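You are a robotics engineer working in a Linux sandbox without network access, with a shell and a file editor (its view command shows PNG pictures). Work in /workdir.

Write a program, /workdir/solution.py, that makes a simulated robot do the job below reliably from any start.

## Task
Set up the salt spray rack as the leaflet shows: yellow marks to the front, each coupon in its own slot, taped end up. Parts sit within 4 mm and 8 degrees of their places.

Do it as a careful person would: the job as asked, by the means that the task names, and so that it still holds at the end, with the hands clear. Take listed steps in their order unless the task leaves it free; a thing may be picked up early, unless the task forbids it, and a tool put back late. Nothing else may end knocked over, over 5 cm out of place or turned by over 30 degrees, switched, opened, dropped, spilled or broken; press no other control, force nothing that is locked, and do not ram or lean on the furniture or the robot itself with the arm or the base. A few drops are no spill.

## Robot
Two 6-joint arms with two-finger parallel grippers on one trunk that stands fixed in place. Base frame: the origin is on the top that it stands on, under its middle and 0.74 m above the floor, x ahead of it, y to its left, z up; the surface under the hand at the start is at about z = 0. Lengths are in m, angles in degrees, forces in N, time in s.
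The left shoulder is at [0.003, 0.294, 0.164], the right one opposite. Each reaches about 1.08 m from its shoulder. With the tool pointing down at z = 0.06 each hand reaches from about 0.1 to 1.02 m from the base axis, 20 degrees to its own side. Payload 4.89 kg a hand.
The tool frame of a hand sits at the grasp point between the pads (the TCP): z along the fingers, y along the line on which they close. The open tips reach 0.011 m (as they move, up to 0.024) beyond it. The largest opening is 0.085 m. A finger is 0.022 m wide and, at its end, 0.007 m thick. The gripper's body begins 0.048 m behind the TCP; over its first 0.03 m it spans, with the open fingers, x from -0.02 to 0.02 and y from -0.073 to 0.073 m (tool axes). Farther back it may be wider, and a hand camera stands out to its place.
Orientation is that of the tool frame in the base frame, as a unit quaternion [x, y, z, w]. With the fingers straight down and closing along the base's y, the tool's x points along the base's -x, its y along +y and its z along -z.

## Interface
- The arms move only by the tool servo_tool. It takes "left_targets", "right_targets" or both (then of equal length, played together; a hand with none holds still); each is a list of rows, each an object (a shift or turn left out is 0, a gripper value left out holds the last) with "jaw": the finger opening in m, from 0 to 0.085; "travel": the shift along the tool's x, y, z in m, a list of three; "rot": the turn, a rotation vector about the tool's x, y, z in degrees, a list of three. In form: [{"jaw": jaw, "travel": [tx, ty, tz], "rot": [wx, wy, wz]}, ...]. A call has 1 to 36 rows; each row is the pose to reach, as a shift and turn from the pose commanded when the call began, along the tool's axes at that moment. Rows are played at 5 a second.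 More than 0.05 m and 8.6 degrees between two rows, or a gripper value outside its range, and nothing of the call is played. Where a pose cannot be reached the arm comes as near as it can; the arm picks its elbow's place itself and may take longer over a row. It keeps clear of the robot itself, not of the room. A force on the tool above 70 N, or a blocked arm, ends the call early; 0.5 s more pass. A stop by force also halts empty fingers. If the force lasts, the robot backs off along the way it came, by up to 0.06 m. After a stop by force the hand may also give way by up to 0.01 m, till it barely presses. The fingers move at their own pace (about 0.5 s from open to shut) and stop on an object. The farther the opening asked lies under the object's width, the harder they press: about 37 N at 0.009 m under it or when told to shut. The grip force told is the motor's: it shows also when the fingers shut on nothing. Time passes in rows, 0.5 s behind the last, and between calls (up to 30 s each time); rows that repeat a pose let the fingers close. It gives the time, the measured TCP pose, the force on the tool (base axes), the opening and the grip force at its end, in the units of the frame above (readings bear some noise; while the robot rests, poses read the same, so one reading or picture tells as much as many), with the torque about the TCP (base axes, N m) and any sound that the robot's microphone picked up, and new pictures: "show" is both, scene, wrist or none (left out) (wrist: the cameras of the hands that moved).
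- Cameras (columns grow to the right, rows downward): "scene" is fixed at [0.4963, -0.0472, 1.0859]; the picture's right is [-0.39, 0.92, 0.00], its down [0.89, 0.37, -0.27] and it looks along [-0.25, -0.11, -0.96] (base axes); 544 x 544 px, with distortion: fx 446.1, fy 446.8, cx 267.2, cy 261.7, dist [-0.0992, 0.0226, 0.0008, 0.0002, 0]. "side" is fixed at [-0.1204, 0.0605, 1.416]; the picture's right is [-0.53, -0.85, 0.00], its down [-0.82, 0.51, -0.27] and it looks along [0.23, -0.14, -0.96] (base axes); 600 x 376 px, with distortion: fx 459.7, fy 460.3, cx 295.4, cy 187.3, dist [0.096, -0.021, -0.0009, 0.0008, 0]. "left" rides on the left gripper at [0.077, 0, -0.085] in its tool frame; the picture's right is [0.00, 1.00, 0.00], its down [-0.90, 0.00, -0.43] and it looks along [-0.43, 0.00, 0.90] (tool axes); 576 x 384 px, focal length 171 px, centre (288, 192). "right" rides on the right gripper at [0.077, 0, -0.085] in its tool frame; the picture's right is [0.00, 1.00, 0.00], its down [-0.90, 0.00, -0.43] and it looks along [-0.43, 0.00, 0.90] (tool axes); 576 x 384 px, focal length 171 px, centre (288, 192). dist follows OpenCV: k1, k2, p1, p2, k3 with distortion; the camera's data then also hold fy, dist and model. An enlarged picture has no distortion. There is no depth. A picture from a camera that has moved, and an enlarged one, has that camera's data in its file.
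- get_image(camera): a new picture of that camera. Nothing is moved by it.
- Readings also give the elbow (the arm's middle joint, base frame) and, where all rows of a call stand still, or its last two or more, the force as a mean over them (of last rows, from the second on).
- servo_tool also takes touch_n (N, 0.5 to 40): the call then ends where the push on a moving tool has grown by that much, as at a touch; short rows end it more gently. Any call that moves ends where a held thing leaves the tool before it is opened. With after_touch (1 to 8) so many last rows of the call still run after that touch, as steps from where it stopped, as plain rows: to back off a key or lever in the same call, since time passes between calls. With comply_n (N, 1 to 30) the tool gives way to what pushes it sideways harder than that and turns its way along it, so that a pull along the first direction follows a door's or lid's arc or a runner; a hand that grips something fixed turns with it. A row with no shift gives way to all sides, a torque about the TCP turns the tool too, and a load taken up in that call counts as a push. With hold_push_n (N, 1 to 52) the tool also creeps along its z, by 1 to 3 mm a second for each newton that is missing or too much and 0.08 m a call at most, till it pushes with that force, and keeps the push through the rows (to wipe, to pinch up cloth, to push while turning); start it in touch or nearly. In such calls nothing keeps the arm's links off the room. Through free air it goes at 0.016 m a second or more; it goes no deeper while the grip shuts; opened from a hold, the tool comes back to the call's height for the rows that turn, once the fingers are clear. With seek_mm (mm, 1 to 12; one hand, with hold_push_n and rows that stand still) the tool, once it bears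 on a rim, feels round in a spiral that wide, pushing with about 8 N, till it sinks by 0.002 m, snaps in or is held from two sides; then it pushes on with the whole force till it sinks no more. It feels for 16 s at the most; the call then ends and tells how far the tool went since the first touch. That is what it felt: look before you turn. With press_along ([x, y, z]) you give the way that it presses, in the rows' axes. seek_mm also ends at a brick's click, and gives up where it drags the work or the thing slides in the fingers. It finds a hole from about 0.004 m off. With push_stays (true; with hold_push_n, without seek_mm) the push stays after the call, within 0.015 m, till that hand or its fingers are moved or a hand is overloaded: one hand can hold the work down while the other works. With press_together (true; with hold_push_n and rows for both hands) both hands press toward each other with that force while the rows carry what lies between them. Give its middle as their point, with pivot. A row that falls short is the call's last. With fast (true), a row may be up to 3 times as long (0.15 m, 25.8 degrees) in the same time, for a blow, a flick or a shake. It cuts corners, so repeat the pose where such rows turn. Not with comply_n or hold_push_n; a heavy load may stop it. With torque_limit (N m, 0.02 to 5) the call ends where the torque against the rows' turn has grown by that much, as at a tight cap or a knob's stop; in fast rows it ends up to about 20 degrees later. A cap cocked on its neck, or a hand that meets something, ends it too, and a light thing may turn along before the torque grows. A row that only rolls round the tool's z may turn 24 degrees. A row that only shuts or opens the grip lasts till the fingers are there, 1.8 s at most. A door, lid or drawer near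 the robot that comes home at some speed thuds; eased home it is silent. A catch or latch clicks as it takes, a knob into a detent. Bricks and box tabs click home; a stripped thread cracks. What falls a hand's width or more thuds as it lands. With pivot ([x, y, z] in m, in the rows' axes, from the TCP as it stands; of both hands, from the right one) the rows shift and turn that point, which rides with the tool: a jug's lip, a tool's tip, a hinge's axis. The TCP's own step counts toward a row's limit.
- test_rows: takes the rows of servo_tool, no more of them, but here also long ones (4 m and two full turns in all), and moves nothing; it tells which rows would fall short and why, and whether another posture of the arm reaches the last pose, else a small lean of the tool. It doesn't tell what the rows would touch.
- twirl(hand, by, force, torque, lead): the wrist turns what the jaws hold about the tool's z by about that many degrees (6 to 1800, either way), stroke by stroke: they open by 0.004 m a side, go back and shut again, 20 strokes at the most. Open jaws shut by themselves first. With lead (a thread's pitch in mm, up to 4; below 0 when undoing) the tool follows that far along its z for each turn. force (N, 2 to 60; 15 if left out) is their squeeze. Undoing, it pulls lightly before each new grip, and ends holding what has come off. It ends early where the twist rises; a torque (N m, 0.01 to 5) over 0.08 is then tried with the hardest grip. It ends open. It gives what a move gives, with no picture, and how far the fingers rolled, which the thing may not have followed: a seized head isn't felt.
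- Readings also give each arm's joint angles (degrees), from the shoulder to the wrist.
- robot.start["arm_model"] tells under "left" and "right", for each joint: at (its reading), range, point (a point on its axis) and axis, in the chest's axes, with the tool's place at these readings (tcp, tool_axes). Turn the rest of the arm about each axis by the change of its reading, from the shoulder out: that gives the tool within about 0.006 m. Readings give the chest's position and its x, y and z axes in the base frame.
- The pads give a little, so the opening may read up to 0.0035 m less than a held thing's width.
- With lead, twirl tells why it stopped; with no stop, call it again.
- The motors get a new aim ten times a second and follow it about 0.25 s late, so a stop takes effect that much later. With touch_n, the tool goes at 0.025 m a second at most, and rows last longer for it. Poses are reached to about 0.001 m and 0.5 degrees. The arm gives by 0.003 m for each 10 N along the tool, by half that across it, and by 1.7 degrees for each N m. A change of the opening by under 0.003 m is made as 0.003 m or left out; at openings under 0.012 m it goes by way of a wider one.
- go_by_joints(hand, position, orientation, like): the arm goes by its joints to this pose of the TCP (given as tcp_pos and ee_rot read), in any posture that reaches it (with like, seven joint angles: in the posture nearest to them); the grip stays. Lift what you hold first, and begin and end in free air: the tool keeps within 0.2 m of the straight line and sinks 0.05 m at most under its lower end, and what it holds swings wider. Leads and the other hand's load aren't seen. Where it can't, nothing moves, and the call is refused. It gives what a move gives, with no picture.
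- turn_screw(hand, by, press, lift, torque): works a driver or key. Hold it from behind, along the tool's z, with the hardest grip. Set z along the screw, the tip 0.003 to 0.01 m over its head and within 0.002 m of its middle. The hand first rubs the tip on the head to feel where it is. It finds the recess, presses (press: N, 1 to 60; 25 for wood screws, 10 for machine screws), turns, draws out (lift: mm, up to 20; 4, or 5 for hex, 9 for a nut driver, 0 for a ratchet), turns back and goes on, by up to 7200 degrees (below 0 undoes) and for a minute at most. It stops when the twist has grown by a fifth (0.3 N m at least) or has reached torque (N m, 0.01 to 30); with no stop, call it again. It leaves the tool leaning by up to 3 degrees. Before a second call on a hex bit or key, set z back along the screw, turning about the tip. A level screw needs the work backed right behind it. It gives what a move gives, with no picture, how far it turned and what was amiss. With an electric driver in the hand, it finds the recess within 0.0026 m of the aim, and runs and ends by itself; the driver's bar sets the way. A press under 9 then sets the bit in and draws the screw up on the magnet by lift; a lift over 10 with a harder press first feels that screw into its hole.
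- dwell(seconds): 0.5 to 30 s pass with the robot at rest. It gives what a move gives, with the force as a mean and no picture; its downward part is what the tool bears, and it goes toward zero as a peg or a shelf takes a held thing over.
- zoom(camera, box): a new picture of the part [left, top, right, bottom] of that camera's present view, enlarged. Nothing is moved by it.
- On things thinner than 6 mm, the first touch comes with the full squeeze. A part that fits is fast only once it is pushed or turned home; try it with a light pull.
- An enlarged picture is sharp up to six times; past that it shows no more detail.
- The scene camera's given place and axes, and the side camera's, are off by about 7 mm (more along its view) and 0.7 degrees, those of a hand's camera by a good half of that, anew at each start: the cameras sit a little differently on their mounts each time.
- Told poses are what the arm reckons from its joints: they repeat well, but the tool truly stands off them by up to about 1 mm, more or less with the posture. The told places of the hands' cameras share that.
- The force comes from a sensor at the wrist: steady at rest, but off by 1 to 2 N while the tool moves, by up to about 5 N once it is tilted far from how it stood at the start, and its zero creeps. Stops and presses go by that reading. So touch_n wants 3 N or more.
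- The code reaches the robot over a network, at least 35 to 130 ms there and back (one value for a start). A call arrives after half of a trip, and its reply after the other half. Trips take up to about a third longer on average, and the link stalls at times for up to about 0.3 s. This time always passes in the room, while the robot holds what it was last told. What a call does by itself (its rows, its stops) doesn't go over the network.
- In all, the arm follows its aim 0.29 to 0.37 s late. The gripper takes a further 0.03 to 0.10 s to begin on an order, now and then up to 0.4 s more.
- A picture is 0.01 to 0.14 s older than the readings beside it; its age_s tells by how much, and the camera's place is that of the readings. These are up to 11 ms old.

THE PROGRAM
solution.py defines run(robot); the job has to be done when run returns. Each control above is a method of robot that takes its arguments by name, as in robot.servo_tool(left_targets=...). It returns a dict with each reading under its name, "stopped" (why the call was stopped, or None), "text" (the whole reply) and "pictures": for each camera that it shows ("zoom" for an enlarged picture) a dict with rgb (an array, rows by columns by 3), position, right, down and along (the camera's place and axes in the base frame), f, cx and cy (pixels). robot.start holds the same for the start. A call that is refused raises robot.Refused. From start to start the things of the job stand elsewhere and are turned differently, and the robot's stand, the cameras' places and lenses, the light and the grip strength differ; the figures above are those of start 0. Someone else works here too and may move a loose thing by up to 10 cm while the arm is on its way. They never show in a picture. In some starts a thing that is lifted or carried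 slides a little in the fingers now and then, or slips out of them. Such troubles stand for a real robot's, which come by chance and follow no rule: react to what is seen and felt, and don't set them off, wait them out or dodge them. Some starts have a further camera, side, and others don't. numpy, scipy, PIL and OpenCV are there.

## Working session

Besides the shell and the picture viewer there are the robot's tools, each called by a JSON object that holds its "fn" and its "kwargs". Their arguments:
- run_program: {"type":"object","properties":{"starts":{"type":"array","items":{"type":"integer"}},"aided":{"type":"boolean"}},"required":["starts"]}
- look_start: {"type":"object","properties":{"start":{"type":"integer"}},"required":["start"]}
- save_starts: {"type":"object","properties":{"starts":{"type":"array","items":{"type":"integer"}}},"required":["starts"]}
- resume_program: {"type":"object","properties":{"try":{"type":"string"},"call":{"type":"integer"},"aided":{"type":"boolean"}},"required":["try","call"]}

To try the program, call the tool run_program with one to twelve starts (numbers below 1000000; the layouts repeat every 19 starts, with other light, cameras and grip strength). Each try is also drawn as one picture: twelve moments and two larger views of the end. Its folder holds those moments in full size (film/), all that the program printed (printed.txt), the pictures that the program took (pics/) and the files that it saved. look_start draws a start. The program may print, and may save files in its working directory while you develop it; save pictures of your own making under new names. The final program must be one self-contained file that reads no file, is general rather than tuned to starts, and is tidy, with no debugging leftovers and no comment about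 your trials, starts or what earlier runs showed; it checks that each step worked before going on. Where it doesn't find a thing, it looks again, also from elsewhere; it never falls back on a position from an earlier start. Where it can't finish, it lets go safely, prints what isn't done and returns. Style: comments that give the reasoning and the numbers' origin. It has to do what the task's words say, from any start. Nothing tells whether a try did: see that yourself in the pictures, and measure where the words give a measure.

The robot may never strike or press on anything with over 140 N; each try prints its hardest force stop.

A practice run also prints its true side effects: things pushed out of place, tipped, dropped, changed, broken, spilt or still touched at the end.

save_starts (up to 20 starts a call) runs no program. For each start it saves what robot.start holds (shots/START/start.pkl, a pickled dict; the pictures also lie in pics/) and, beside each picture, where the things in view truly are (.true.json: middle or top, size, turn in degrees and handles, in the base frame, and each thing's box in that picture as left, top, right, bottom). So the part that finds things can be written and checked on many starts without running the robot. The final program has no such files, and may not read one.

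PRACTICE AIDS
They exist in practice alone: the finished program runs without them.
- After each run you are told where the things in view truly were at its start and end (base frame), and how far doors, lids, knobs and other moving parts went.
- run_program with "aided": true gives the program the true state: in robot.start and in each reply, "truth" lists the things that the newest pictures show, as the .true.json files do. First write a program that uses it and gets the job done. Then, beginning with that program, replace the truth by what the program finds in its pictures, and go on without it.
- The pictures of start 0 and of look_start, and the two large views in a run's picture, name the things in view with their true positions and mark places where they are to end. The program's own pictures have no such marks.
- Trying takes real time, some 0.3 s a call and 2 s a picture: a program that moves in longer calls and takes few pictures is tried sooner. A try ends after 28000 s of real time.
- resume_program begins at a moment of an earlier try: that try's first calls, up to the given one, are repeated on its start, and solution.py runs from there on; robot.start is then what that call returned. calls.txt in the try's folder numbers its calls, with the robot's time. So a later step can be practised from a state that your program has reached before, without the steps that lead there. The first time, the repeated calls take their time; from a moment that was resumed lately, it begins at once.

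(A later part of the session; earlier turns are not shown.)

```bash
cd /workdir && cat src/40_parts.py
```

```text
# ------------------------------------------------------------------ the things
# Sizes were measured in close pictures. Each thing's frame has its origin in the
# middle of its foot and z up; the front of base and comb (yellow mark) is -y.
PLAY = 0.01  # the jaws open this much wider than what they are to hold
ALL_ROUND = range(-165, 181, 15)
ACROSS = [turn("z", 90), turn("z", -90)]
# Leaning by about 40 degrees, the hand's camera sees a long part end on, which tells little.
END_ON = range(25, 55)


class Grasp:
    """The tool's pose in a part's frame, for pads that reach `depth` past the origin of F.

    The jaws close along F's y. `pitch` leans the hand about that line, away from
    F's z. To `skim` is to go on down until the fingertips touch what the part lies on."""

    def __init__(self, F, width, pitch, depth, cost=0.0, skim=False):
        self.T = F @ turn("y", pitch) @ DOWN @ shift(z=depth - tip_reach(width))
        self.width, self.cost, self.skim = width, cost + abs(pitch) / 30, skim

    def suits(self, solids):
        """Whether the open hand can come in without meeting the part itself."""
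        path = np.array([self.T @ shift(z=-d) for d in (0, 0.01, 0.02, 0.04)])
        return clearance(solids, *carried(path, hand_spheres(min(self.width + PLAY, OPEN)))).min() > 0.002


def corner_grasp(F, width, pitch, cost=0.0, skim=False):
    """A grasp that puts the pads' lowest corner level with F's origin (they are 22 mm wide)."""
    p = np.radians(pitch)
    return Grasp(F @ shift(z=0.004 * np.cos(p) + 0.011 * abs(np.sin(p))), width, pitch, 0.004, cost, skim)


def shy_grasps(z, width):
    """Grasps of an upright part, z up, with the pads drawn back from its far side, for where that has no room."""
    return [Grasp(shift(0, np.sign(pitch) * back, z) @ ACROSS[0], width, pitch, 0.008, cost + 2 * (pitch in END_ON))
            for back, cost in ((0.004, 2), (0.007, 3)) for pitch in range(-50, 51, 10) if pitch]


class Kind:
    """`spheres` are its shape while it is carried, `alike` the turns about z that leave
    it the same, `rests` the ways in which it can be put down, and `falls` others that it may fall into."""

    def __init__(self, name, look, solids=None, spheres=(), grasps=(), alike=(0,), rests=(), falls=()):
        self.name, self.look, self.solids = name, look, solids or look.solids
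        self.spheres, self.grasps = np.array(spheres), [grasp for grasp in grasps if grasp.suits(self.solids)]
        self.alike = np.array([turn("z", a) for a in alike])
        self.round = len(alike) > 2
        self.rests = [shift(z=-apply(T, look.corners)[:, 2].min()) @ T for T in rests]
        self.lies = [*rests, *falls]


class Thing:
    """T is where it was last seen; unless `known`, it may be somewhere else by now."""

    def __init__(self, kind):
        self.kind, self.name = kind, kind.name
        self.T, self.known = None, False

    @property
    def look(self):
        return self.kind.look

    def solids(self):
        return [s.moved(self.T) for s in self.kind.solids]

    def middle(self):
        return apply(self.T, self.look.centre)

    def points(self):
        return apply(self.T, self.look.spot[:40])


def painted(paint, *solids):
    return [Block(s, paint) for s in solids]


POCKET_X, SOCKET_X, PLATE_Z = 0.044, 0.125, 0.018
_POCKETS = [box(x - 0.0335, x + 0.0335, -0.0545, 0.0545, 0.016, 0.025) for x in (-POCKET_X, POCKET_X)]
_SOCKETS = [drum(0.0215, 0.016, 0.034, x) for x in (-SOCKET_X, SOCKET_X)]
# The plate's edges are rounded, so its outline is a little smaller than the plate.
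BASE = Kind(
    "base",
    Look(0.008, *painted("grey", box(-0.1546, 0.1546, -0.0646, 0.0646, 0, 0.0172), *_POCKETS, *_SOCKETS),
         *painted("grey", *[drum(0.0168, 0.0341, 0.0341, x) for x in (-SOCKET_X, SOCKET_X)]),
         Block(box(-0.1505, 0.1505, -0.0634, -0.0576, 0.0183, 0.0183), "yellow")),
    [box(-0.155, 0.155, -0.065, 0.065, 0, PLATE_Z), *_POCKETS, *_SOCKETS])
HOLDERS, HOLDER_DEPTH = [shift(x, y, 0.004) for x in (-0.082, 0, 0.082) for y in (-0.034, 0.034)], 0.016
STAND = Kind("stand", Look(0.008, *painted("beige", box(-0.115, 0.115, -0.05, 0.05, 0, 0.004), *[
    box(-0.0312, 0.0312, -0.0073, 0.0073, -0.001, 0.0158).moved(T) for T in HOLDERS])))
REST = Kind("rest", Look(0.006, Block(box(-0.065, 0.065, -0.022, 0.022, 0, 0.034), "beige")))
# The leaflet leans back by 30 degrees over its foot plate and prop.
_SHEET = shift(0, -0.0965, 0.003) @ turn("x", -30)
LEAFLET = Kind("leaflet", Look(0.012, Block(box(-0.21, 0.21, 0, 0.002, 0, 0.3).moved(_SHEET), "white")),
               [box(-0.21, 0.21, 0, 0.05, 0, 0.3, 0.001).moved(_SHEET),
                box(-0.21, 0.21, -0.097, 0.097, 0, 0.004, 0.001), box(-0.21, 0.21, 0.02, 0.097, 0, 0.2, 0.001)])

# A comb is held across its width, the pads 3.5 mm over the pocket's rim. The other grasps
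# are for one that has tumbled, which is stood on its end and then taken anew.
COMB = Kind(
    "comb",
    Look(0.004, Block(box(-0.029, 0.029, -0.05, 0.05, 0, 0.026), "white"),
         Block(box(-0.02, 0.02, -0.048, -0.04, 0.0263, 0.0263), "yellow"),
         *painted("shade", *[box(-0.0256, 0.0256, y, y + 0.0073, 0.026, 0.026) for y in (-0.03, 0, 0.03)])),
    spheres=[(x, y, 0.013, 0.015) for x in (-0.017, 0.017) for y in (-0.038, -0.013, 0.013, 0.038)],
    grasps=[corner_grasp(shift(0, y, 0.0105) @ F, 0.058, pitch, abs(y) / 0.015)
            for y in (0, -0.015, 0.015, -0.03, 0.03) for F in ACROSS for pitch in range(-45, 46, 15)]
    + [Grasp(shift(0, y, 0.013) @ F, 0.058, pitch, 0.004, 3)
       for y in (-0.03, 0.03) for F in ACROSS for pitch in ALL_ROUND if abs(pitch) >= 45]
    + [Grasp(shift(0, y, 0.013) @ turn("x", a), 0.026, pitch, 0.01, 5)
       for y in (-0.025, 0.025) for a in (-90, 90) for pitch in ALL_ROUND],
    rests=[turn("x", a) for a in (0, 90, -90)], falls=[turn("y", a) for a in (90, -90, 180)])

# A coupon is held by its edges, else by the tape, so that its test faces stay clean.
# One that lies flat is skimmed off by its edges or its ends.
_COUPON_GRASPS = (
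    [Grasp(shift(z=z) @ ACROSS[0], 0.05, pitch, depth, cost + 2 * (pitch in END_ON))
     for z, depth, cost in ((0.059, 0.014, 0), (0.067, 0.008, 1)) for pitch in range(-80, 81, 10)]
    + shy_grasps(0.062, 0.05)
    + [Grasp(shift(z=z) @ ACROSS[0], 0.05, pitch, 0.005, cost + 2 * (pitch in END_ON))
       for z, cost in ((0.058, 3), (0.038, 4), (0.016, 5)) for pitch in ALL_ROUND if abs(pitch) >= 45]
    + [Grasp(shift(x, 0, 0.067), 0.0035, pitch, 0.008, 4 + abs(x) / 0.012)
       for x in (0, -0.014, 0.014) for pitch in range(-60, 61, 15)]
    + [corner_grasp(shift(0, -0.002, z) @ turn("x", 90) @ F, 0.05, pitch, cost, True)
       for z, cost in ((0.056, 4), (0.038, 5), (0.018, 7)) for F in ACROSS for pitch in range(-45, 46, 15)]
    + [corner_grasp(shift(x, -0.002, 0.0375) @ turn("x", 90) @ turn("z", a), 0.075, pitch, 8, True)
       for x in (0, -0.015, 0.015) for a in (0, 180) for pitch in (-30, 0, 30)])
COUPONS = [Kind(
    paint,
    Look(0.004, Block(box(-0.02485, 0.02485, -0.0015, 0.0015, 0, 0.067), paint),
         Block(box(-0.0251, 0.0251, -0.00176, 0.00176, 0.066, 0.0752), "tape")),
    [box(-0.025, 0.025, -0.0015, 0.0015, 0, 0.075)],
    [(x, 0, z, 0.005) for x in (-0.021, -0.007, 0.007, 0.021) for z in (0.004, 0.02, 0.037, 0.054, 0.071)],
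    _COUPON_GRASPS, (0, 180), [turn("x", 90)], [np.eye(4)]) for paint in FINISHES]
# The stand as it is first seen, with a coupon of some finish in each holder.
FULL_STAND = Kind(
    "stand",
    Look(0.008, *STAND.look.blocks, *[Block(block.solid.moved(T), paint) for T in HOLDERS
                                      for block, paint in zip(COUPONS[0].look.blocks, ("finish", "tape"))]),
    [box(-0.115, 0.115, -0.05, 0.05, 0, 0.079, 0.005)])

COLLECTOR = Kind(
    "collector", Look(0.004, Block(drum(0.016, 0, 0.0674), "clear"), Block(drum(0.0156, 0.0673, 0.0744), "cap")),
    [drum(0.016, 0, 0.075)], [(0, 0, z, 0.018) for z in (0.014, 0.03, 0.046, 0.062)],
    [Grasp(shift(z=0.058), 0.032, pitch, 0.014, pitch in END_ON) for pitch in range(-45, 46, 15)]
    + shy_grasps(0.062, 0.032)
    + [Grasp(shift(z=z), 0.032, pitch, 0.007, cost + (pitch in END_ON))
       for z, cost in ((0.056, 1), (0.038, 2), (0.016, 3)) for pitch in ALL_ROUND],
    range(0, 360, 15), [np.eye(4), turn("x", 90)], [turn("x", 180)])

# A funnel is held by the band under its rim, or by the spout if it lies mouth down.
# Lying on band and spout, its axis is 68 degrees from upright.
FUNNEL = Kind(
    "funnel",
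    Look(0.004, Block(drum(0.028, 0.03, 0.06), "orange", foot=0.006),
         *painted("orange", drum(0.028, 0.06, 0.072), drum(0.009, 0.0265, 0.03), drum(0.005, 0, 0.029))),
    [drum(0.028, 0.057, 0.072), drum(0.023, 0.049, 0.057), drum(0.017, 0.04, 0.049),
     drum(0.011, 0.027, 0.04), drum(0.005, 0, 0.03)],
    [(0, 0, 0.005, 0.006), (0, 0, 0.022, 0.01), (0, 0, 0.058, 0.031)],
    [Grasp(shift(z=0.066), 0.056, pitch, 0.012) for pitch in ALL_ROUND]
    + [Grasp(shift(z=0.012), 0.01, pitch, 0.003, 4) for pitch in ALL_ROUND if abs(pitch) >= 60],
    range(0, 360, 15), [turn("x", 68)], [np.eye(4), turn("x", 180)])
# One that has rolled against something is taken by its wall, with a finger in the mouth. The wall is
# 3 mm thick, and its curve keeps a flat pad 3 mm farther off.
FUNNEL.grasps += [corner_grasp(shift(0, y, 0.0625), 0.006, pitch, 6)
                  for y in (-0.025, 0.025) for pitch in range(-30, 31, 15)]
```

```bash
cd /workdir && cat src/50_arms.py src/55_plan.py src/80_planner.py
```

```text
# ------------------------------------------------------------------ moving the arms
class Trouble(Exception):
    """A step did not go as planned; the caller looks again and tries anew."""


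class Short(Trouble):
    """The robot's own guard has held an arm back."""


class Arms:
    """The robot's latest readings, and poses turned into rows of servo_tool."""

    def __init__(self, robot):
        self.robot, self.state = robot, dict(robot.start)

    def call(self, name, **arguments):
        try:
            reply = getattr(self.robot, name)(**arguments)
        except self.robot.Refused as refusal:
            raise Trouble(f"a call was refused ({refusal})") from None
        self.state.update(reply)
        return reply

    def tool(self, hand):
        R = Rotation.from_quat(self.state[hand + "_ee_rot"]).as_matrix()
        return pose(self.state[hand + "_tcp_pos"], R)

    def joints(self, hand):
        return np.delete(np.array(self.state[hand + "_joint angles"], float), 2)

    def jaw(self, hand):
        return float(np.clip(self.state[hand + "_gripper_width"], 0, OPEN))

    def follow(self, hand, poses, step, rest=0, touch=None):
        """Plays a path of closely spaced poses; tells whether it ended early at a touch of so many N.

        Rows are picked from it as far apart as `step` (m) and the turn that goes
        with it (8 degrees for 45 mm) allow; `rest` rows let the arm come to rest."""
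        poses = np.asarray(poses)
        while len(poses):
            D = inv(self.tool(hand)) @ poses
            moves = np.hstack([D[:, :3, 3], Rotation.from_matrix(D[:, :3, :3]).as_rotvec(degrees=True)])
            picked, last = [], np.zeros(6)
            for i, move in enumerate(moves):
                ahead = moves[min(i + 1, len(moves) - 1)] - last
                if i == len(moves) - 1 or max(norm(ahead[:3]), norm(ahead[3:]) * 0.045 / 8) > step:
                    picked.append(i)
                    last = move
                    if len(picked) == 36 - rest or norm(move[3:]) > 150:
                        break
            aim, poses = poses[picked[-1]], poses[picked[-1] + 1:]
            picked += picked[-1:] * (0 if len(poses) else rest)
            rows = [{"travel": moves[i, :3].tolist(), "rot": moves[i, 3:].tolist()} for i in picked]
            options = {"touch_n": touch} if touch else {}
            stopped = self.call("servo_tool", **{hand + "_targets": rows}, **options)["stopped"]
            if stopped and "as was asked" in stopped:
                return True
            if stopped:
                raise Trouble(stopped)
            if gap(self.tool(hand), aim)[0] > 0.012:
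                raise Short(f"the {hand} arm fell short")
        return False

    def line(self, hand, T, step=0.03, rest=0, touch=None):
        now = self.tool(hand)
        far, turned = gap(now, T)
        n = int(4 * max(far, turned * 0.045 / 8) / step) + 1
        return self.follow(hand, [between(now, T, (i + 1) / n) for i in range(n)], step, rest, touch)

    def settle(self, hand, T):
        """Goes straight to T and takes out what the move left over."""
        for _ in range(3):
            far, turned = gap(self.tool(hand), T)
            if far > 0.0004 or turned > 0.2:
                self.line(hand, T, 0.012, rest=2)

    def set_jaw(self, hand, jaw):
        self.call("servo_tool", **{hand + "_targets": [{"jaw": float(np.clip(jaw, 0, OPEN))}] * 2})


# ------------------------------------------------------------------ room to move
# Gaps that the robot's own guard keeps, over and above the model of its body:
# to the same arm, to the other arm and to the mast.
GUARD_SELF, GUARD_OTHER, GUARD_MAST = 0.025, 0.033, 0.008
# The room wanted on the way: of hand and of arm to things, and of both beyond the guard.
MARGINS = (0.02, 0.012, 0.012)
# How far the farthest part of the arm moves for a degree of each joint, in m.
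SWEEP = np.radians([0.8, 0.8, 0.6, 0.3, 0.27, 0.12])


def stretch(postures, step=0.012):
    """Closely spaced postures on the straight joint moves through those given."""
    legs = [np.linspace(a, b, int(norm((b - a) * SWEEP) / step) + 2)[1:] for a, b in zip(postures, postures[1:])]
    return np.vstack([postures[0], *legs])


def swing(hand, q, solids):
    """The range in which the first joint can turn from the posture q.

    The shoulder goes round 77 mm over the table: just over a collector that stands there, but not over coupons."""
    Q = q + np.arange(-340, 341)[:, None] * np.eye(6)[0]
    L, r = link_spheres(skeleton(hand, Q)[1])
    room = clearance(solids, L[:, SHOULDER], (r + BULGE)[SHOULDER])
    barred = np.flatnonzero(room < min(room[340] - 1e-5, 0.0005))
    return Q[barred[barred < 340].max(initial=0), 0] + 1, Q[barred[barred > 340].min(initial=680), 0] - 1


class Space:
    """Where one arm may be, with a given jaw opening and load.

    Walls stand on the `table`'s far and side edges; `load` are spheres in the tool frame;
    `neighbour` is the posture of the other arm, or None if that is still to be chosen."""

    def __init__(self, hand, jaw, solids, table, swing=(-180, 180), neighbour=None, load=None):
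        self.hand, self.solids, self.table, self.swing, self.load = hand, solids, table, swing, load
        self.spheres = hand_spheres(jaw)
        idle = other(hand)
        arm = []
        if neighbour is not None:
            T = skeleton(idle, neighbour)[0][0]
            arm = [*arm_solids(idle, neighbour, []), box(-0.02, 0.02, -0.08, 0.08, -0.1, 0.024).moved(T),
                   box(-0.06, 0.105, -0.035, 0.035, -0.15, -0.074).moved(T)]
        self.body = grown(arm + FEET[idle], GUARD_OTHER) + grown(MAST, GUARD_MAST)
        self.foot = grown(FEET[hand], GUARD_OTHER)

    def swung(self, Q):
        """The postures, with the first joint turned no farther than it can be."""
        Q = np.array(Q, float)
        Q[..., 0] = np.clip(Q[..., 0], self.swing[0] + 0.5, self.swing[1] - 0.5)
        return Q

    def draw(self, rng, count):
        """Random postures in which the tool points roughly down."""
        Q = rng.uniform([-130, -50, 30, -40, 55, -165], [140, 60, 150, 40, 125, 165], (count, 6))
        Q[:, 3] += Q[:, 1] + Q[:, 2]
        return self.swung(Q)

    def to_things(self, P, r):
        _, far, right, left = self.table
        booth = np.min([P[..., 2], far - P[..., 0], left - P[..., 1], P[..., 1] - right], 0) - r
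        return np.minimum(clearance(self.solids, P, r), booth.min(1))

    def gaps(self, Q):
        """For each posture the three kinds of room in MARGINS, and the height of forearm and hand."""
        T, links = skeleton(self.hand, Q)
        H, hand_r = carried(T, self.spheres)
        L, link_r = link_spheres(links)
        wrist = LINK_OF >= 5
        body = np.min([clearance(self.body + self.foot, H, hand_r), clearance(self.body, L, link_r),
                       to_links(links, (0, 1, 2, 4), H, hand_r) - GUARD_SELF,
                       to_links(links, (0, 1, 2), L[:, wrist], link_r[wrist]) - GUARD_SELF], 0)
        # A wrist that came over the first joint's axis would make the arm whip round.
        ahead = np.cross(links[:, 1, 1] - links[:, 1, 0], links[:, 6, 1] - links[:, 1, 0])[:, 2] / 0.155
        body = np.minimum(body, -MIRROR[self.hand][1] * ahead - 0.07)
        height = np.minimum((H[..., 2] - hand_r).min(1), (L[..., 2] - link_r)[:, LINK_OF >= 4].min(1))
        # The model is the rougher the farther from the pads: 2 mm more for the hand, 6 for the arm.
        hand = self.to_things(H, hand_r + 0.002 * (np.arange(len(hand_r)) >= PADS))
        if self.load is not None:
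            C, load_r = carried(T, self.load)
            hand = np.minimum(hand, self.to_things(C, load_r))
            body = np.min([body, clearance(self.body, C, load_r) + GUARD_MAST,
                           to_links(links, (0, 1, 2, 4), C, load_r) - 0.01], 0)
        arm = self.to_things(L[:, ~SHOULDER], (link_r + np.maximum(BULGE, 0.006))[~SHOULDER])
        q1 = np.atleast_2d(Q)[:, 0]
        return np.stack([hand, np.where((q1 < self.swing[0]) | (q1 > self.swing[1]), -FAR, arm), body, height], 1)

    def roomy(self, Q, floor):
        """Which of the postures (NaN for none) have the full margins and lie above `floor`."""
        ok = ~np.isnan(Q[:, 0])
        if ok.any():
            ok[ok] = np.all(self.gaps(Q[ok]) >= (*MARGINS, floor), 1)
        return ok

    def room(self, paths):
        """The least room to things and beyond the guard, along each of some short paths of tool poses."""
        paths = np.asarray(paths)
        Q = solve_arm(self.hand, paths).reshape(len(paths), -1, 6)
        with np.errstate(invalid="ignore"):
            ok = np.all(np.abs(np.diff(Q, axis=1, prepend=Q[:, :1])) < 60, (1, 2))
        least = np.full((len(paths), 2), -1.0)
        if ok.any():
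            hand, arm, body, _ = self.gaps(Q[ok].reshape(-1, 6)).reshape(ok.sum(), -1, 4).min(1).T
            least[ok] = np.column_stack([np.minimum(hand, arm), body])
        return least

    def free(self, Q, ends, floor, slope=0.25):
        """Whether the postures have their margins, or less only near one of the `ends` that has less itself."""
        away = norm((Q[:, None] - ends) * SWEEP)[..., None]
        wanted = np.minimum((self.gaps(ends) - 0.002 + slope * away).min(1), (*MARGINS, floor))
        return np.all(self.gaps(Q) >= wanted)

    def rise(self, q, floor):
        """Postures in which the hand stands ever higher over where it is, as far as it can rise."""
        postures, T = [q], skeleton(self.hand, q)[0][0]
        for higher in solve_arm(self.hand, [shift(z=z) @ T for z in (0.02, 0.04, 0.07, 0.11, 0.16, 0.22, 0.3)]):
            if not np.all(np.abs(higher - postures[-1]) < 60):
                break
            if not self.free(stretch([postures[-1], higher]), postures[-1][None], floor, 0):
                break
            postures.append(higher)
        return postures

    def route(self, start, goal, floor, detours, came):
        """Legs (lists of postures) from start to goal: up as little as will do, across, down. Or None."""
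        if self.gaps(goal)[0, :3].min() < -0.005:
            return None
        up, down = self.rise(start, floor), self.rise(goal, floor)
        for i, j in sorted(np.ndindex(len(up), len(down)), key=lambda ij: sum(ij) + max(ij)):
            across = np.array([up[i], down[j]])
            if self.free(stretch(across), across, floor):
                return [leg for leg in (up[:i + 1], across, down[j::-1]) if len(leg) > 1]
        up, down = up[:5], down[:5]
        across = detours and self.search(np.array([up[-1], down[-1]]), floor, came)
        return across and [leg for leg in (up, *zip(across, across[1:]), down[::-1]) if len(leg) > 1]

    def search(self, ends, floor, came):
        """Grows a tree of free moves from each end until the two meet (RRT-Connect).

        The first tree begins with the postures by which the arm `came`."""
        rng = np.random.default_rng(0)
        trees = [[[q]] for q in ends]

        def nearest(tree, q):
            return tree[np.argmin(norm((np.array([branch[-1] for branch in tree]) - q) * SWEEP))]

        def free(a, b):
            return self.free(stretch([a, b], 0.02), ends, floor, 0.1)

        def shortened(path):
            if len(path) < 3:
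                return path
            farthest = next(j for j in range(len(path) - 1, 0, -1) if j == 1 or free(path[0], path[j]))
            return path[:1] + shortened(path[farthest:])

        for q in came:
            if free(nearest(trees[0], q)[-1], q):
                trees[0].append(nearest(trees[0], q) + [q])
        for i, q in enumerate(self.draw(rng, 600)):
            tree, met = trees[i % 2], trees[1 - i % 2]
            branch = nearest(tree, q)
            q = branch[-1] + (q - branch[-1]) * min(1, rng.uniform(0.05, 0.4) / norm((q - branch[-1]) * SWEEP))
            if free(branch[-1], q):
                tree.append(branch + [q])
                if free(q, nearest(met, q)[-1]):
                    return shortened((tree[-1] + nearest(met, q)[::-1])[::-1 if i % 2 else 1])
        return None


# ------------------------------------------------------------------ choosing how to move a part
LIFT = 0.04  # parts and fingers are drawn out this far; the deepest seat is 27 mm
# Things must not be brushed. The guard only holds the hand back, which at worst leaves less of the pads on the part.
LEAST_ROOM = (0.0012, -0.008)
# How the hand may be turned for a push: each way round, and upright or leaning to any side.
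PUSHING = np.array([turn("z", side) @ turn("y", lean) @ turn("z", roll - side) @ DOWN for roll in range(0, 360, 90)
                    for lean in (0, 25, 50) for side in (range(0, 360, 45) if lean else (0,))])
Move = namedtuple("Move", "cost thing hand grasp pick put place")


def way_out(T):
    """A part that stands is drawn out along its own axis, any other straight up."""
    return T[:3, 2] if T[2, 2] > 0.85 else UP


def glide(way):
    """Shifts along a straight way, set closest where it begins."""
    return np.array([pose(share * way) for share in (0, 0.2, 0.5, 1)])


class Place:
    """A part is let in `depth` deep to the pose T, and comes to rest at `settled`.

    Both are in the frame of `holder`: a thing, the part in another place, or None for the robot's."""

    def __init__(self, kind, holder, T, depth=0.0, settled=None):
        self.kind, self.holder, self.depth, self.part = kind, holder, depth, None
        self.T, self.settled = T, T if settled is None else settled

    def under(self):
        return self.holder.part if isinstance(self.holder, Place) else self.holder

    def ready(self):
        return self.holder is None or (self.under() is not None and self.under().known)

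    def filled(self):
        return self.part is not None and self.part.known

    def goal(self):
        return self.T if self.holder is None else self.under().T @ self.T

    def rest(self):
        return self.goal() @ inv(self.T) @ self.settled

    def holder_pose(self):
        """A part that holds another has under a millimetre of play in its own place."""
        return self.holder.rest() if isinstance(self.holder, Place) else self.holder.T


class Planner:
    """Chooses hand and grasp for a part in the scene as it is now; `failed` counts tries that went wrong."""

    def __init__(self, body, thing, failed, swings=None):
        self.body, self.scene, self.thing, self.failed = body, body.scene, thing, failed
        self.solids, self.swings, self.memory = self.scene.obstacles(thing), swings or body.swings(), {}

    def rate(self, hand, tools, *legs):
        """What the lean of these tool poses and the lack of room on their paths cost; infinite where they cannot be.

        A leg is a path for each pose, the jaw opening on it and the solids to keep off."""
        ok, room = tools[:, 2, 2] < -0.25, np.full((len(tools), 2), FAR)  # the hand leans by 75 degrees at most
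        for paths, jaw, solids in legs:
            if ok.any():
                space = Space(hand, jaw, solids, self.scene.table, self.swings[hand])
                room[ok] = np.minimum(room[ok], space.room(paths[ok]))
                ok &= np.all(room > LEAST_ROOM, 1)
        return (np.where(ok, 2 * (1 + tools[:, 2, 2]), np.inf) + np.interp(room[:, 0], (0, 0.004, 0.012), (4, 0.7, 0))
                + np.interp(room[:, 1], (-0.008, 0, 0.008), (8, 0.7, 0)))

    def ways(self, hand, grasp, T):
        """The tool poses for a grasp of the part at T, one for each turn that leaves the part the same,
        with their postures and their costs."""
        key = hand, grasp, T.tobytes()
        if key not in self.memory:
            tools = T @ self.thing.kind.alike @ grasp.T
            cost = self.rate(hand, tools, (tools[:, None] @ glide(-LIFT * UP), grasp.width + PLAY, self.solids),
                             (glide(LIFT * way_out(T)) @ tools[:, None], grasp.width, self.solids))
            ok = np.isfinite(cost)
            self.memory[key] = tools[ok], solve_arm(hand, tools[ok]), cost[ok]
        return self.memory[key]

    def grasps(self, T):
        """The grasps for the part at T, cheapest first. Only what lies within 14 degrees of flat can be skimmed."""
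        return sorted((g for g in self.thing.kind.grasps if not g.skim or abs(T[2, 1]) > 0.97), key=lambda g: g.cost)

    def vacant(self, place):
        """Whether the part's way into a place is free of other parts."""
        G = place.goal()
        P, r = carried(glide(LIFT * way_out(G)) @ G, self.thing.kind.spheres)
        return clearance(self.scene.obstacles(self.thing, place.under(), *self.scene.things[:4]), P, r).min() > -0.001

    def move(self, T, place):
        """The cheapest way to take the part from the pose T to a place, or None."""
        best = None
        for grasp in self.grasps(T) if self.vacant(place) else ():
            if best and grasp.cost + 0.5 >= best.cost:
                break
            for hand in HANDS:
                picks, q1, cost1 = self.ways(hand, grasp, T)
                if not len(picks):
                    continue
                puts, q2, cost2 = self.ways(hand, grasp, place.goal())
                if not len(puts):
                    continue
                cost = grasp.cost + 2 * self.failed[self.thing, hand, grasp] + 0.5 * self.failed[self.thing, hand]
                cost = cost + cost1 + 0.2 * norm((q1 - self.body.joints(hand)) * SWEEP)
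                cost = cost[:, None] + cost2 + 0.5 * norm((q1[:, None] - q2) * SWEEP)
                i, j = np.unravel_index(cost.argmin(), cost.shape)
                if not best or cost[i, j] < best.cost:
                    best = Move(cost[i, j], self.thing, hand, grasp, picks[i], puts[j], place)
        return best

    def stops(self):
        """Places where the part can be put down and taken anew: holders of the stand, free spots of the table."""
        scene, kind, X = self.scene, self.thing.kind, self.thing.middle()
        if kind in COUPONS and scene.stand.known:
            for T in sorted(scene.vacant_holders(), key=lambda T: norm(T[:3, 3] - X)):
                yield Place(kind, scene.stand, inv(scene.stand.T) @ T, HOLDER_DEPTH)
        P = grid(scene.table + (0.12, -0.1, 0.1, -0.1), 0.02, 0.02)
        room = np.min([s.distance(P) for s in self.solids + grown(FIXED, 0.05)], 0)
        merit = np.where(room > kind.look.size + 0.015, np.minimum(room, 0.13) - 0.1 * norm(P - X), -np.inf)
        for _ in range(4):
            spot = P[merit.argmax()]
            if np.isinf(merit.max()):
                return
            merit[norm(P - spot) < 0.15] = -np.inf
            for T in kind.rests:
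                centred = shift(*-apply(T, kind.look.centre)[:2]) @ T
                for yaw in (0,) if kind.round and T[2, 2] > 0.9 else range(0, 360, 45):
                    yield Place(kind, None, flat(*spot[:2], yaw) @ centred)

    def direct(self, T, places):
        return cheapest(self.move(T, place) for place in places)

    def detour(self, places, later=None):
        """The move to a stop from which this planner, or a `later` one, gets the part on to one of the places."""
        found = []
        for stop in self.stops():
            first = self.move(self.thing.T, stop)
            onward = first and (later or self).direct(stop.goal(), places)
            if onward:
                found.append(first._replace(cost=first.cost + onward.cost))
            if len(found) == 6:
                break
        return cheapest(found)

    def ease(self, T):
        """What the cheapest grasp of the part at T costs."""
        least = np.inf
        for grasp in self.grasps(T):
            if grasp.cost < least:
                least = min(least, *(grasp.cost + self.ways(hand, grasp, T)[2].min(initial=np.inf) for hand in HANDS))
        return least

    def push(self, heading, far):
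        """The move of shut fingertips that pushes the part so far along the table, or None."""
        thing, (near, back, right, left) = self.thing, self.scene.table
        P = apply(thing.T, thing.look.rim)
        F = flat(*thing.middle()[:2], yaw_of(thing.T) + heading, P[:, 2].min())
        path = P + np.linspace(0, far, 10)[:, None, None] * F[:3, 0]
        room = clearance(self.solids + FIXED, path, 0)
        on_table = np.all((path[-1, :, :2] > (near, right)) & (path[-1, :, :2] < (back, left)))
        if not on_table or room.min() < np.clip(room[0] - 0.001, -0.002, 0.003):
            return None
        # The tips, 22 by 14 mm, come down 18 mm behind the part, and low enough not to tip it.
        x, y, z = apply(inv(F), P).T
        start = F @ shift(x[np.abs(y) < 0.02].min() - 0.018, 0, np.clip(0.4 * z.max(), 0.002, 0.008))
        tools = np.array([start @ shift(z=np.abs(R[2, :2]) @ (0.011, 0.007)) @ R @ shift(z=-tip_reach(0))
                          for R in PUSHING])
        along, goal = glide((far + 0.008) * F[:3, 0]) @ tools[:, None], pose(far * F[:3, 0]) @ thing.T
        legs = ((tools[:, None] @ glide(-LIFT * UP), 0, self.solids + thing.solids()), (along, 0, self.solids),
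                (along[:, -1:] @ glide(-LIFT * UP), 0, self.solids))
        costs = {hand: self.rate(hand, tools, *legs) for hand in HANDS}
        return cheapest(Move(cost, thing, hand, None, tools[i], along[i, -1], Place(thing.kind, None, goal))
                        for hand in HANDS for i, cost in enumerate(costs[hand]) if np.isfinite(cost))

    def shove(self):
        """A short push to where the part is much easier to grasp, or None.

        Pushed askew it may spin, and chance has a say so that a push that did not help is not repeated."""
        offers, now = [], self.ease(self.thing.T)
        for heading in range(0, 360, 30):
            for far in (0.03, 0.06, 0.09):
                move = self.push(heading, far)
                then = self.ease(move.place.T) if move else np.inf
                if then < now - 3:
                    offers.append(move._replace(cost=move.cost + then + (heading % 90 > 0) + self.scene.rng.uniform()))
        return cheapest(offers)


def cheapest(moves):
    return min(filter(None, moves), key=lambda move: move.cost, default=None)
```

```bash
cd /workdir && cat src/90_job.py
```

```text
# ------------------------------------------------------------------ the job
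# Forces (N) that count as a touch: well over the sensor's drift, and too little to harm a part.
TOUCH, SNAG = 7, 15
# Told to shut this far under a part's width, the jaws press with their full force.
SQUEEZE = 0.012
# Where a part that has met the rim of its seat is tried next (m, across its axis).
NUDGES = 0.0013 * np.array([(0, 0), (0, 0), (1, 0), (-1, 0), (0, 1), (0, -1), (1, 1), (-1, -1), (1, -1), (-1, 1)])
PATIENCE = 14  # tries without one more part in its place, before the job is given up


def leaflet_steps(base):
    """What the leaflet shows, step by step; left and right are as seen from the base's yellow front.

    Combs go in with their yellow marks to the front. Their slots lean back by 20 degrees,
    and a coupon tips 3 degrees farther in its slot."""
    pockets = [Place(COMB, base, shift(x, 0, PLATE_Z), 0.007) for x in (-POCKET_X, POCKET_X)]
    sockets = [Place(COLLECTOR, base, shift(x, 0, PLATE_Z), 0.016) for x in (-SOCKET_X, SOCKET_X)]
    rows = [[Place(kind, pocket, shift(0, y - 0.0036, 0.006) @ turn("x", -20), 0.021,
                   shift(0, y - 0.004, 0.0055) @ turn("x", -23)) for kind, pocket in zip(COUPONS[i:], pockets)]
            for i, y in ((0, 0.03), (2, 0), (4, -0.03))]
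    return [pockets, *rows, sockets, [Place(FUNNEL, socket, shift(z=0.048), 0.027) for socket in sockets]]


def square(X, reach):
    return X[0] - reach, X[0] + reach, X[1] - reach, X[1] + reach


class Job(Body):
    def __init__(self, robot):
        super().__init__(robot)
        self.steps = leaflet_steps(self.scene.base)
        self.places = [place for step in self.steps for place in step]
        self.failed, self.missed = Counter(), Counter()

    # -------------------------------------------------------------- knowing where things are
    def survey(self):
        """Finds the table and what stands on it, and with that how the two cameras truly sit."""
        scene = self.scene
        for hand in HANDS:
            self.line(hand, shift(z=max(0.4 - self.tool(hand)[2, 3], 0)) @ self.tool(hand), rest=2)
        views = [self.look(hand) for hand in HANDS]
        for times in (2, 3):
            scene.table = table_extent(views)
            views = self.sweep(times, views)
            scene.table = table_extent(views)
            scene.take_stock(views)
            self.locks = None
        for thing in (scene.leaflet, scene.base, scene.stand):
            if not thing.known:
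                raise Trouble(f"the {thing.name} is not in view")
        close = [view for hand in HANDS[::-1] for thing in (scene.base, scene.stand)
                 for view in self.around(thing.points(), 0.32, 2, [hand], subject=thing, margin=0.05)]
        calibrate(scene.known(), views + close, scene.hiding)
        for camera in self.cameras.values():
            camera.whiten(close, scene.base, scene.hiding(scene.base))
        scene.tell_ends(scene.base, close)
        scene.sort_coupons(close)

    def vouch(self):
        """A part that others still sit in is there, however little of it shows."""
        for place in self.places:
            if place.filled() and place.under() in self.scene.parts:
                place.under().known = True

    def review(self, views, X):
        self.scene.review(views, X)
        self.vouch()

    def hints(self, thing):
        """Poses that a lost thing is likely to be in: where it was, or in a seat made for it."""
        hints = [thing.T] if thing.T is not None else []
        hints += [p.rest() for p in self.places if p.kind is thing.kind and p.ready() and not p.filled()]
        return hints + (self.scene.vacant_holders() if thing.kind in COUPONS and self.scene.stand.known else [])

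    def search(self, thing):
        """Looks for a lost thing round where it was, then all over the table; tells whether it was found."""
        scene, was, wrong = self.scene, thing.T, []

        def found(views, area):
            for _ in range(3):
                if not scene.find(thing, views, area, self.hints(thing), True, not_at=wrong):
                    break
                wrong.append(thing.middle())
                if self.inspect(thing):
                    return True
                thing.T = was
            return False

        if was is not None:
            X = thing.middle()
            views = self.around(patch(X, 0.13), 0.34, 3, slopes=(55, 68, 80))
            self.review(views, X)
            if found(views, square(X, 0.22)):
                return True
        return found(self.sweep(), scene.table)

    def inspect(self, thing):
        """Settles from close by how a thing lies that has been seen roughly; tells whether it is there."""
        scene, X = self.scene, thing.middle()
        views = self.around(thing.points(), 0.17 + 1.2 * thing.look.size, 3, subject=thing, margin=0.035)
        if not views:  # it is checked when the hand comes for it
            return True
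        self.review(views, X)
        thing.known = False
        if scene.find(thing, views, square(X, 0.04), self.hints(thing), True):
            scene.tell_ends(thing, views)
            thing.known = scene.refit(thing, views, ANYHOW)
        self.judge(thing, views)
        return thing.known

    def judge(self, thing, views):
        """Notes which of its places a part that has just been measured is in; tells whether it is in one."""
        for place in self.places:
            if place.part is thing:
                place.part = None
        for place in [p for p in self.places if p.kind is thing.kind and thing.known and p.ready()]:
            if within(thing.kind, thing.T, place.rest(), 0.015, 15):
                self.scene.confirm(place.under(), place.holder_pose(), views)
                # Stricter than the task's 4 mm and 8 degrees, for a comb with one end on its pocket's rim
                # is only 3.5 mm high and 4 degrees off.
                D = thing.middle() - apply(place.rest(), thing.look.centre)
                if D[2] < 0.0025 and within(thing.kind, thing.T, place.rest(), 0.004, 3.5 if thing.kind is COMB else 6):
                    place.part = thing
                    self.scene.put(thing, place.rest())
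                    return True
        return False

    def refit_base(self, views):
        """Measures the base anew, and takes the parts in it along; tells whether it is there."""
        base = self.scene.base
        base.known = self.scene.refit(base, views)
        for place in self.places:
            if place.filled() and place.ready():
                self.scene.put(place.part, place.rest())
        return base.known

    def see_load(self, place=None, witnessed=False):
        """Measures how the held part sits now; returns its hand's view, which also shows the place.

        If `witnessed`, the other hand looks on. Its view is laid on the holder, so that it tells how part and
        holder stand to each other."""
        grip = self.grip
        hand, thing = grip.hand, grip.thing
        if self.jaw(hand) < grip.width - SQUEEZE / 2:
            self.lose()
            raise Trouble(f"the {thing.name} has slipped out")
        points = np.vstack([thing.points(), patch(place.goal()[:3, 3], 0.04)]) if place else thing.points()
        views = [self.look(hand, points, 0.02)]
        if witnessed:
            views.append(self.look(other(hand), points, 0.04))
            masked = copy(views[1])
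            masked.robot = masked.robot + thing.solids()
            self.scene.anchor(masked, place.under())
            views[1].told = masked.told
        T = self.scene.refit_held(thing, self.tool(hand), views)
        if T is None:
            raise Trouble(f"the {thing.name} is not seen between the fingers")
        thing.T, grip.T = T, inv(T) @ self.tool(hand)
        grip.plain = self.scene.exposed(thing, T, views)
        views[0].robot += thing.solids()
        return views[0]

    def post_witness(self):
        """Brings the free hand to where it sees the held part from the side; tells whether there is such a place."""
        thing, hands = self.grip.thing, [other(self.grip.hand)]
        return any(self.around(thing.points(), far, 1, hands, (25, 38, 52), thing) for far in (0.3, 0.42, 0.55))

    # -------------------------------------------------------------- moving a part
    def stand_off(self, hand, T, jaw):
        """The pose straight behind T that has the tips clear of loose things, as far as there is room."""
        poses = np.array([T @ shift(z=-d) for d in np.arange(0, 0.101, 0.01)])
        paths = [(T, behind) for behind in poses]
        room = (Space(hand, jaw, self.scene.obstacles(), self.scene.table).room(paths) + (0, 0.004)).min(1)
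        for i in range(1, len(poses)):
            if room[i] < min(room[0] - 0.002, 0.001) or room[i] < -0.5:
                return poses[i - 1]
            if i * 0.01 >= LIFT and apply(poses[i], (0, 0, tip_reach(jaw)))[2] > OVER_LOOSE:
                break
        return poses[i]

    def withdraw(self, hand):
        T = self.stand_off(hand, self.tool(hand), self.jaw(hand))
        self.park(other(hand), self.parks(hand, [T]))
        self.line(hand, T, 0.015, rest=2)

    def pick(self, move):
        """Takes a part up; tells False, with nothing touched, if it does not lie quite as planned for."""
        scene, thing, hand, grasp = self.scene, move.thing, move.hand, move.grasp
        jaw, planned = min(grasp.width + PLAY, OPEN), thing.T
        hover = self.stand_off(hand, move.pick, jaw)
        self.set_jaw(hand, jaw)
        if not self.travel(hand, hover, [move.pick, move.put, self.stand_off(hand, move.put, jaw)]):
            raise Trouble(f"there is no way to the {thing.name}")
        known = scene.known()
        self.review([self.look(hand)], thing.middle())
        views = [self.look(hand, thing.points())]
        thing.known = scene.refit(thing, views)
        if thing.known:
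            scene.tell_ends(thing, views)
        if scene.known() != known or not within(thing.kind, thing.T, planned, 0.004, 5):
            return False

        def aim():
            return min(thing.T @ thing.kind.alike @ grasp.T, key=lambda T: gap(T, move.pick)[1])

        self.settle(hand, aim() @ inv(move.pick) @ hover)
        if self.line(hand, aim(), 0.005, touch=TOUCH):
            thing.known = False
            raise Trouble(f"the fingers met something on their way to the {thing.name}")
        self.settle(hand, aim())
        thing.known = scene.refit(thing, views + [self.look(hand, thing.points())], AT_REST)
        if not thing.known:
            raise Trouble(f"the {thing.name} is not between the fingers")
        if grasp.skim and self.line(hand, shift(z=-0.007) @ self.tool(hand), 0.001, touch=TOUCH):
            # The tips swing forward as they shut; they are to end just on the surface.
            advance = (tip_reach(grasp.width) - tip_reach(jaw)) * -self.tool(hand)[2, 2]
            self.line(hand, shift(z=0.8 * advance) @ self.tool(hand))
        self.set_jaw(hand, grasp.width - SQUEEZE)
        # The jaws centre the part between them.
        T = inv(thing.T) @ self.tool(hand)
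        self.grip = Grip(hand, thing, grasp.width, T @ shift(y=(inv(self.tool(hand)) @ aim())[1, 3]))
        thing.known = False
        if abs(self.jaw(hand) - grasp.width) > 0.005:
            self.lose()
            raise Trouble(f"the jaws did not shut on the {thing.name} as they should")
        if self.line(hand, pose(LIFT * way_out(thing.T)) @ self.tool(hand), 0.005, rest=2, touch=SNAG):
            raise Trouble(f"the {thing.name} is caught on something")
        self.see_load()
        return True

    def put(self, place):
        """Takes the held part to a place, lets it in and sees how it has come to rest."""
        scene, grip = self.scene, self.grip
        hand, thing = grip.hand, grip.thing
        tools, Q, cost = Planner(self, thing, self.failed).ways(hand, grip, place.goal())
        if not len(tools):
            raise Trouble(f"the {thing.name} does not fit in as it is held")
        chosen = tools[np.argmin(cost + 0.5 * norm((Q - self.joints(hand)) * SWEEP))]
        spin = inv(place.goal()) @ chosen @ inv(grip.T)

        def at(height, nudge=(0, 0)):
            return pose(height * way_out(place.goal())) @ place.goal() @ shift(*nudge) @ spin @ grip.T

        def height():
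            return (thing.T[:3, 3] - place.goal()[:3, 3]) @ way_out(place.goal())

        def check_holder():
            if place.holder:
                place.under().known = scene.confirm(place.under(), place.holder_pose(), views[-2:])
                self.vouch()
            if not place.ready():
                raise Trouble(f"the {place.under().name} is not where it was")

        if not self.travel(hand, at(LIFT), [chosen]):
            raise Trouble(f"there is no way to carry the {thing.name}")
        views = [self.see_load(place), self.look(hand)]
        views[1].robot += thing.solids()
        self.review(views[1:], place.goal()[:3, 3])
        if place in self.places and not self.refit_base(views) or not place.ready():
            raise Trouble("the rack is not as it was")
        check_holder()
        witnessed = False
        for i, nudge in enumerate(NUDGES):
            if place.holder and not witnessed and (i == 1 or i == 0 and not grip.plain):
                witnessed = self.post_witness()
                self.see_load(place, witnessed)
            self.settle(hand, at(place.depth + 0.008))
            views.append(self.see_load(place, witnessed))
            check_holder()
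            self.settle(hand, at(place.depth + 0.004, nudge))
            # The arm gives by 2 mm before the touch is felt, and the part may have slid up a little.
            touched = self.line(hand, at(-0.007, nudge), 0.002, touch=TOUCH)
            if not touched or height() > 0.0025:
                self.see_load(place, witnessed)
            if touched and height() < 0.0025:
                break
            self.line(hand, pose((place.depth + 0.008 - height()) * way_out(place.goal())) @ self.tool(hand), 0.008)
        else:
            if place.holder:
                place.under().known = False
            raise Trouble(f"the {thing.name} does not go in")
        self.grip = None
        scene.put(thing, place.rest())
        self.set_jaw(hand, grip.width + PLAY)
        self.withdraw(hand)
        views = [self.look(hand, thing.points(), 0.03)]
        seen = scene.refit(thing, views, ANYHOW)
        scene.tell_ends(thing, views)
        if not (seen and self.judge(thing, views)):
            self.inspect(thing)

    def dislodge(self, thing):
        """Pushes a part that no grasp fits out of its tight spot, if it can; it is then to be looked for anew."""
        move = self.inspect(thing) and Planner(self, thing, self.failed).shove()
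        thing.known = False
        if not move:
            return
        hand = move.hand
        self.set_jaw(hand, 0)
        if not self.travel(hand, self.stand_off(hand, move.pick, 0), [move.pick, move.put]):
            raise Trouble(f"there is no way to the {thing.name}")
        if not self.line(hand, move.pick, 0.005, touch=TOUCH):
            self.line(hand, move.put, 0.005, touch=TOUCH)
            self.line(hand, pose(0.008 * unit(move.pick[:3, 3] - move.put[:3, 3])) @ self.tool(hand), 0.005)
            thing.T = move.place.T
        self.withdraw(hand)

    def put_aside(self):
        """Puts the held part down at the first stop that suits the grip."""
        self.see_load()
        planner = Planner(self, self.grip.thing, self.failed)
        for stop in planner.stops():
            if planner.vacant(stop) and len(planner.ways(self.grip.hand, self.grip, stop.goal())[0]):
                return self.put(stop)
        raise Trouble("there is nowhere to put it")

    def recover(self):
        """Frees the hand after trouble. A part that cannot be put aside is lowered till it touches."""
        hand = self.busy
        if self.scene.table is None:  # nothing has been touched yet
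            return
        if self.grip:
            with suppress(Trouble):
                self.put_aside()
        if self.grip:
            with suppress(Trouble):
                self.line(hand, shift(z=0.015 - self.tool(hand)[2, 3]) @ self.tool(hand), 0.005, touch=TOUCH)
            self.lose()
        self.withdraw(hand)
        self.call("dwell", seconds=2)  # what has fallen comes to rest

    # -------------------------------------------------------------- the steps
    def waiting(self, places):
        """The loose parts that could go into these places now, each with those that are for its kind."""
        pairs = [(thing, [p for p in places if p.kind is thing.kind and p.ready() and not p.filled()])
                 for thing in self.scene.known(*(p.part for p in self.places))]
        return [(thing, own) for thing, own in pairs if own]

    def rescue(self, move):
        """The move that first brings nearer a part which this move would cut off by barring a shoulder, or None."""
        now, then = self.swings(), self.swings(move)
        if all(then[hand][0] <= now[hand][0] + 2 and then[hand][1] >= now[hand][1] - 2 for hand in HANDS):
            return None
        for thing, own in self.waiting(self.places):
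            later = Planner(self, thing, self.failed, then)
            if thing is not move.thing and not (later.direct(thing.T, own) or later.detour(own)):
                first = Planner(self, thing, self.failed).detour(own, later)
                if first:
                    return first
        return None

    def advance(self, places):
        """Makes the easiest move that brings a part to one of the places, or nearer to it."""
        jobs = [(Planner(self, thing, self.failed), own) for thing, own in self.waiting(places)]
        move = (cheapest(planner.direct(planner.thing.T, own) for planner, own in jobs)
                or cheapest(planner.detour(own) for planner, own in jobs))
        if not move:
            # What this step needs may be missing, misjudged or hemmed in.
            self.missed.clear()
            for planner, _ in jobs:
                self.dislodge(planner.thing)
            raise Trouble(f"there is no {places[0].kind.name} that can be taken")
        move = self.rescue(move) or move
        tried = (move.thing, move.hand), (move.thing, move.hand, move.grasp)
        self.failed.update(tried)
        if self.pick(move):
            self.put(move.place)
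        else:
            self.failed.subtract(dict.fromkeys(tried, 0.8))

    def check(self):
        """Looks the finished rack over from all sides; a part that is in doubt counts as lost."""
        scene = self.scene
        views = self.around(np.vstack([p.part.points() for p in self.places]), 0.36, 4, subject=scene.base)
        self.refit_base(views)
        for thing in scene.parts:
            match = scene.match(thing, thing.T, views, ANYHOW)
            thing.known = match.score >= LIKELY and within(thing.kind, match.T, thing.T, 0.004, 7)
        self.vouch()
        return all(place.filled() for place in self.places)

    def work(self):
        """Does one more piece of the job; tells whether all of it is done."""
        if self.scene.stand.kind is FULL_STAND:
            self.survey()
        for thing in self.scene.things:
            if not thing.known and self.missed[thing] < 2 and not self.search(thing):
                self.missed[thing] += 1
        for step in self.steps:
            places = [place for place in step if not place.filled()]
            if places:
                self.advance(places)
                return False
        return self.check()

    def run(self):
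        done, shaken, most, patience = False, False, 0, PATIENCE
        while not done and patience:
            try:
                if shaken:
                    shaken = False
                    self.recover()
                done = self.work()
            except Trouble as trouble:
                print(f"Trouble: {trouble}.")
                shaken = True
            filled = sum(place.filled() for place in self.places)
            most, patience = max(most, filled), PATIENCE if filled > most else patience - 1
        if self.scene.table is not None:
            with suppress(Trouble):
                if shaken:
                    self.recover()
                self.park(self.busy, self.parks(other(self.busy), [self.tool(other(self.busy))]))
        missing = [place.kind.name for place in self.places if not place.filled()]
        print(f"Not in place: {', '.join(missing)}." if missing else "The rack is set up.")


def run(robot):
    Job(robot).run()
```

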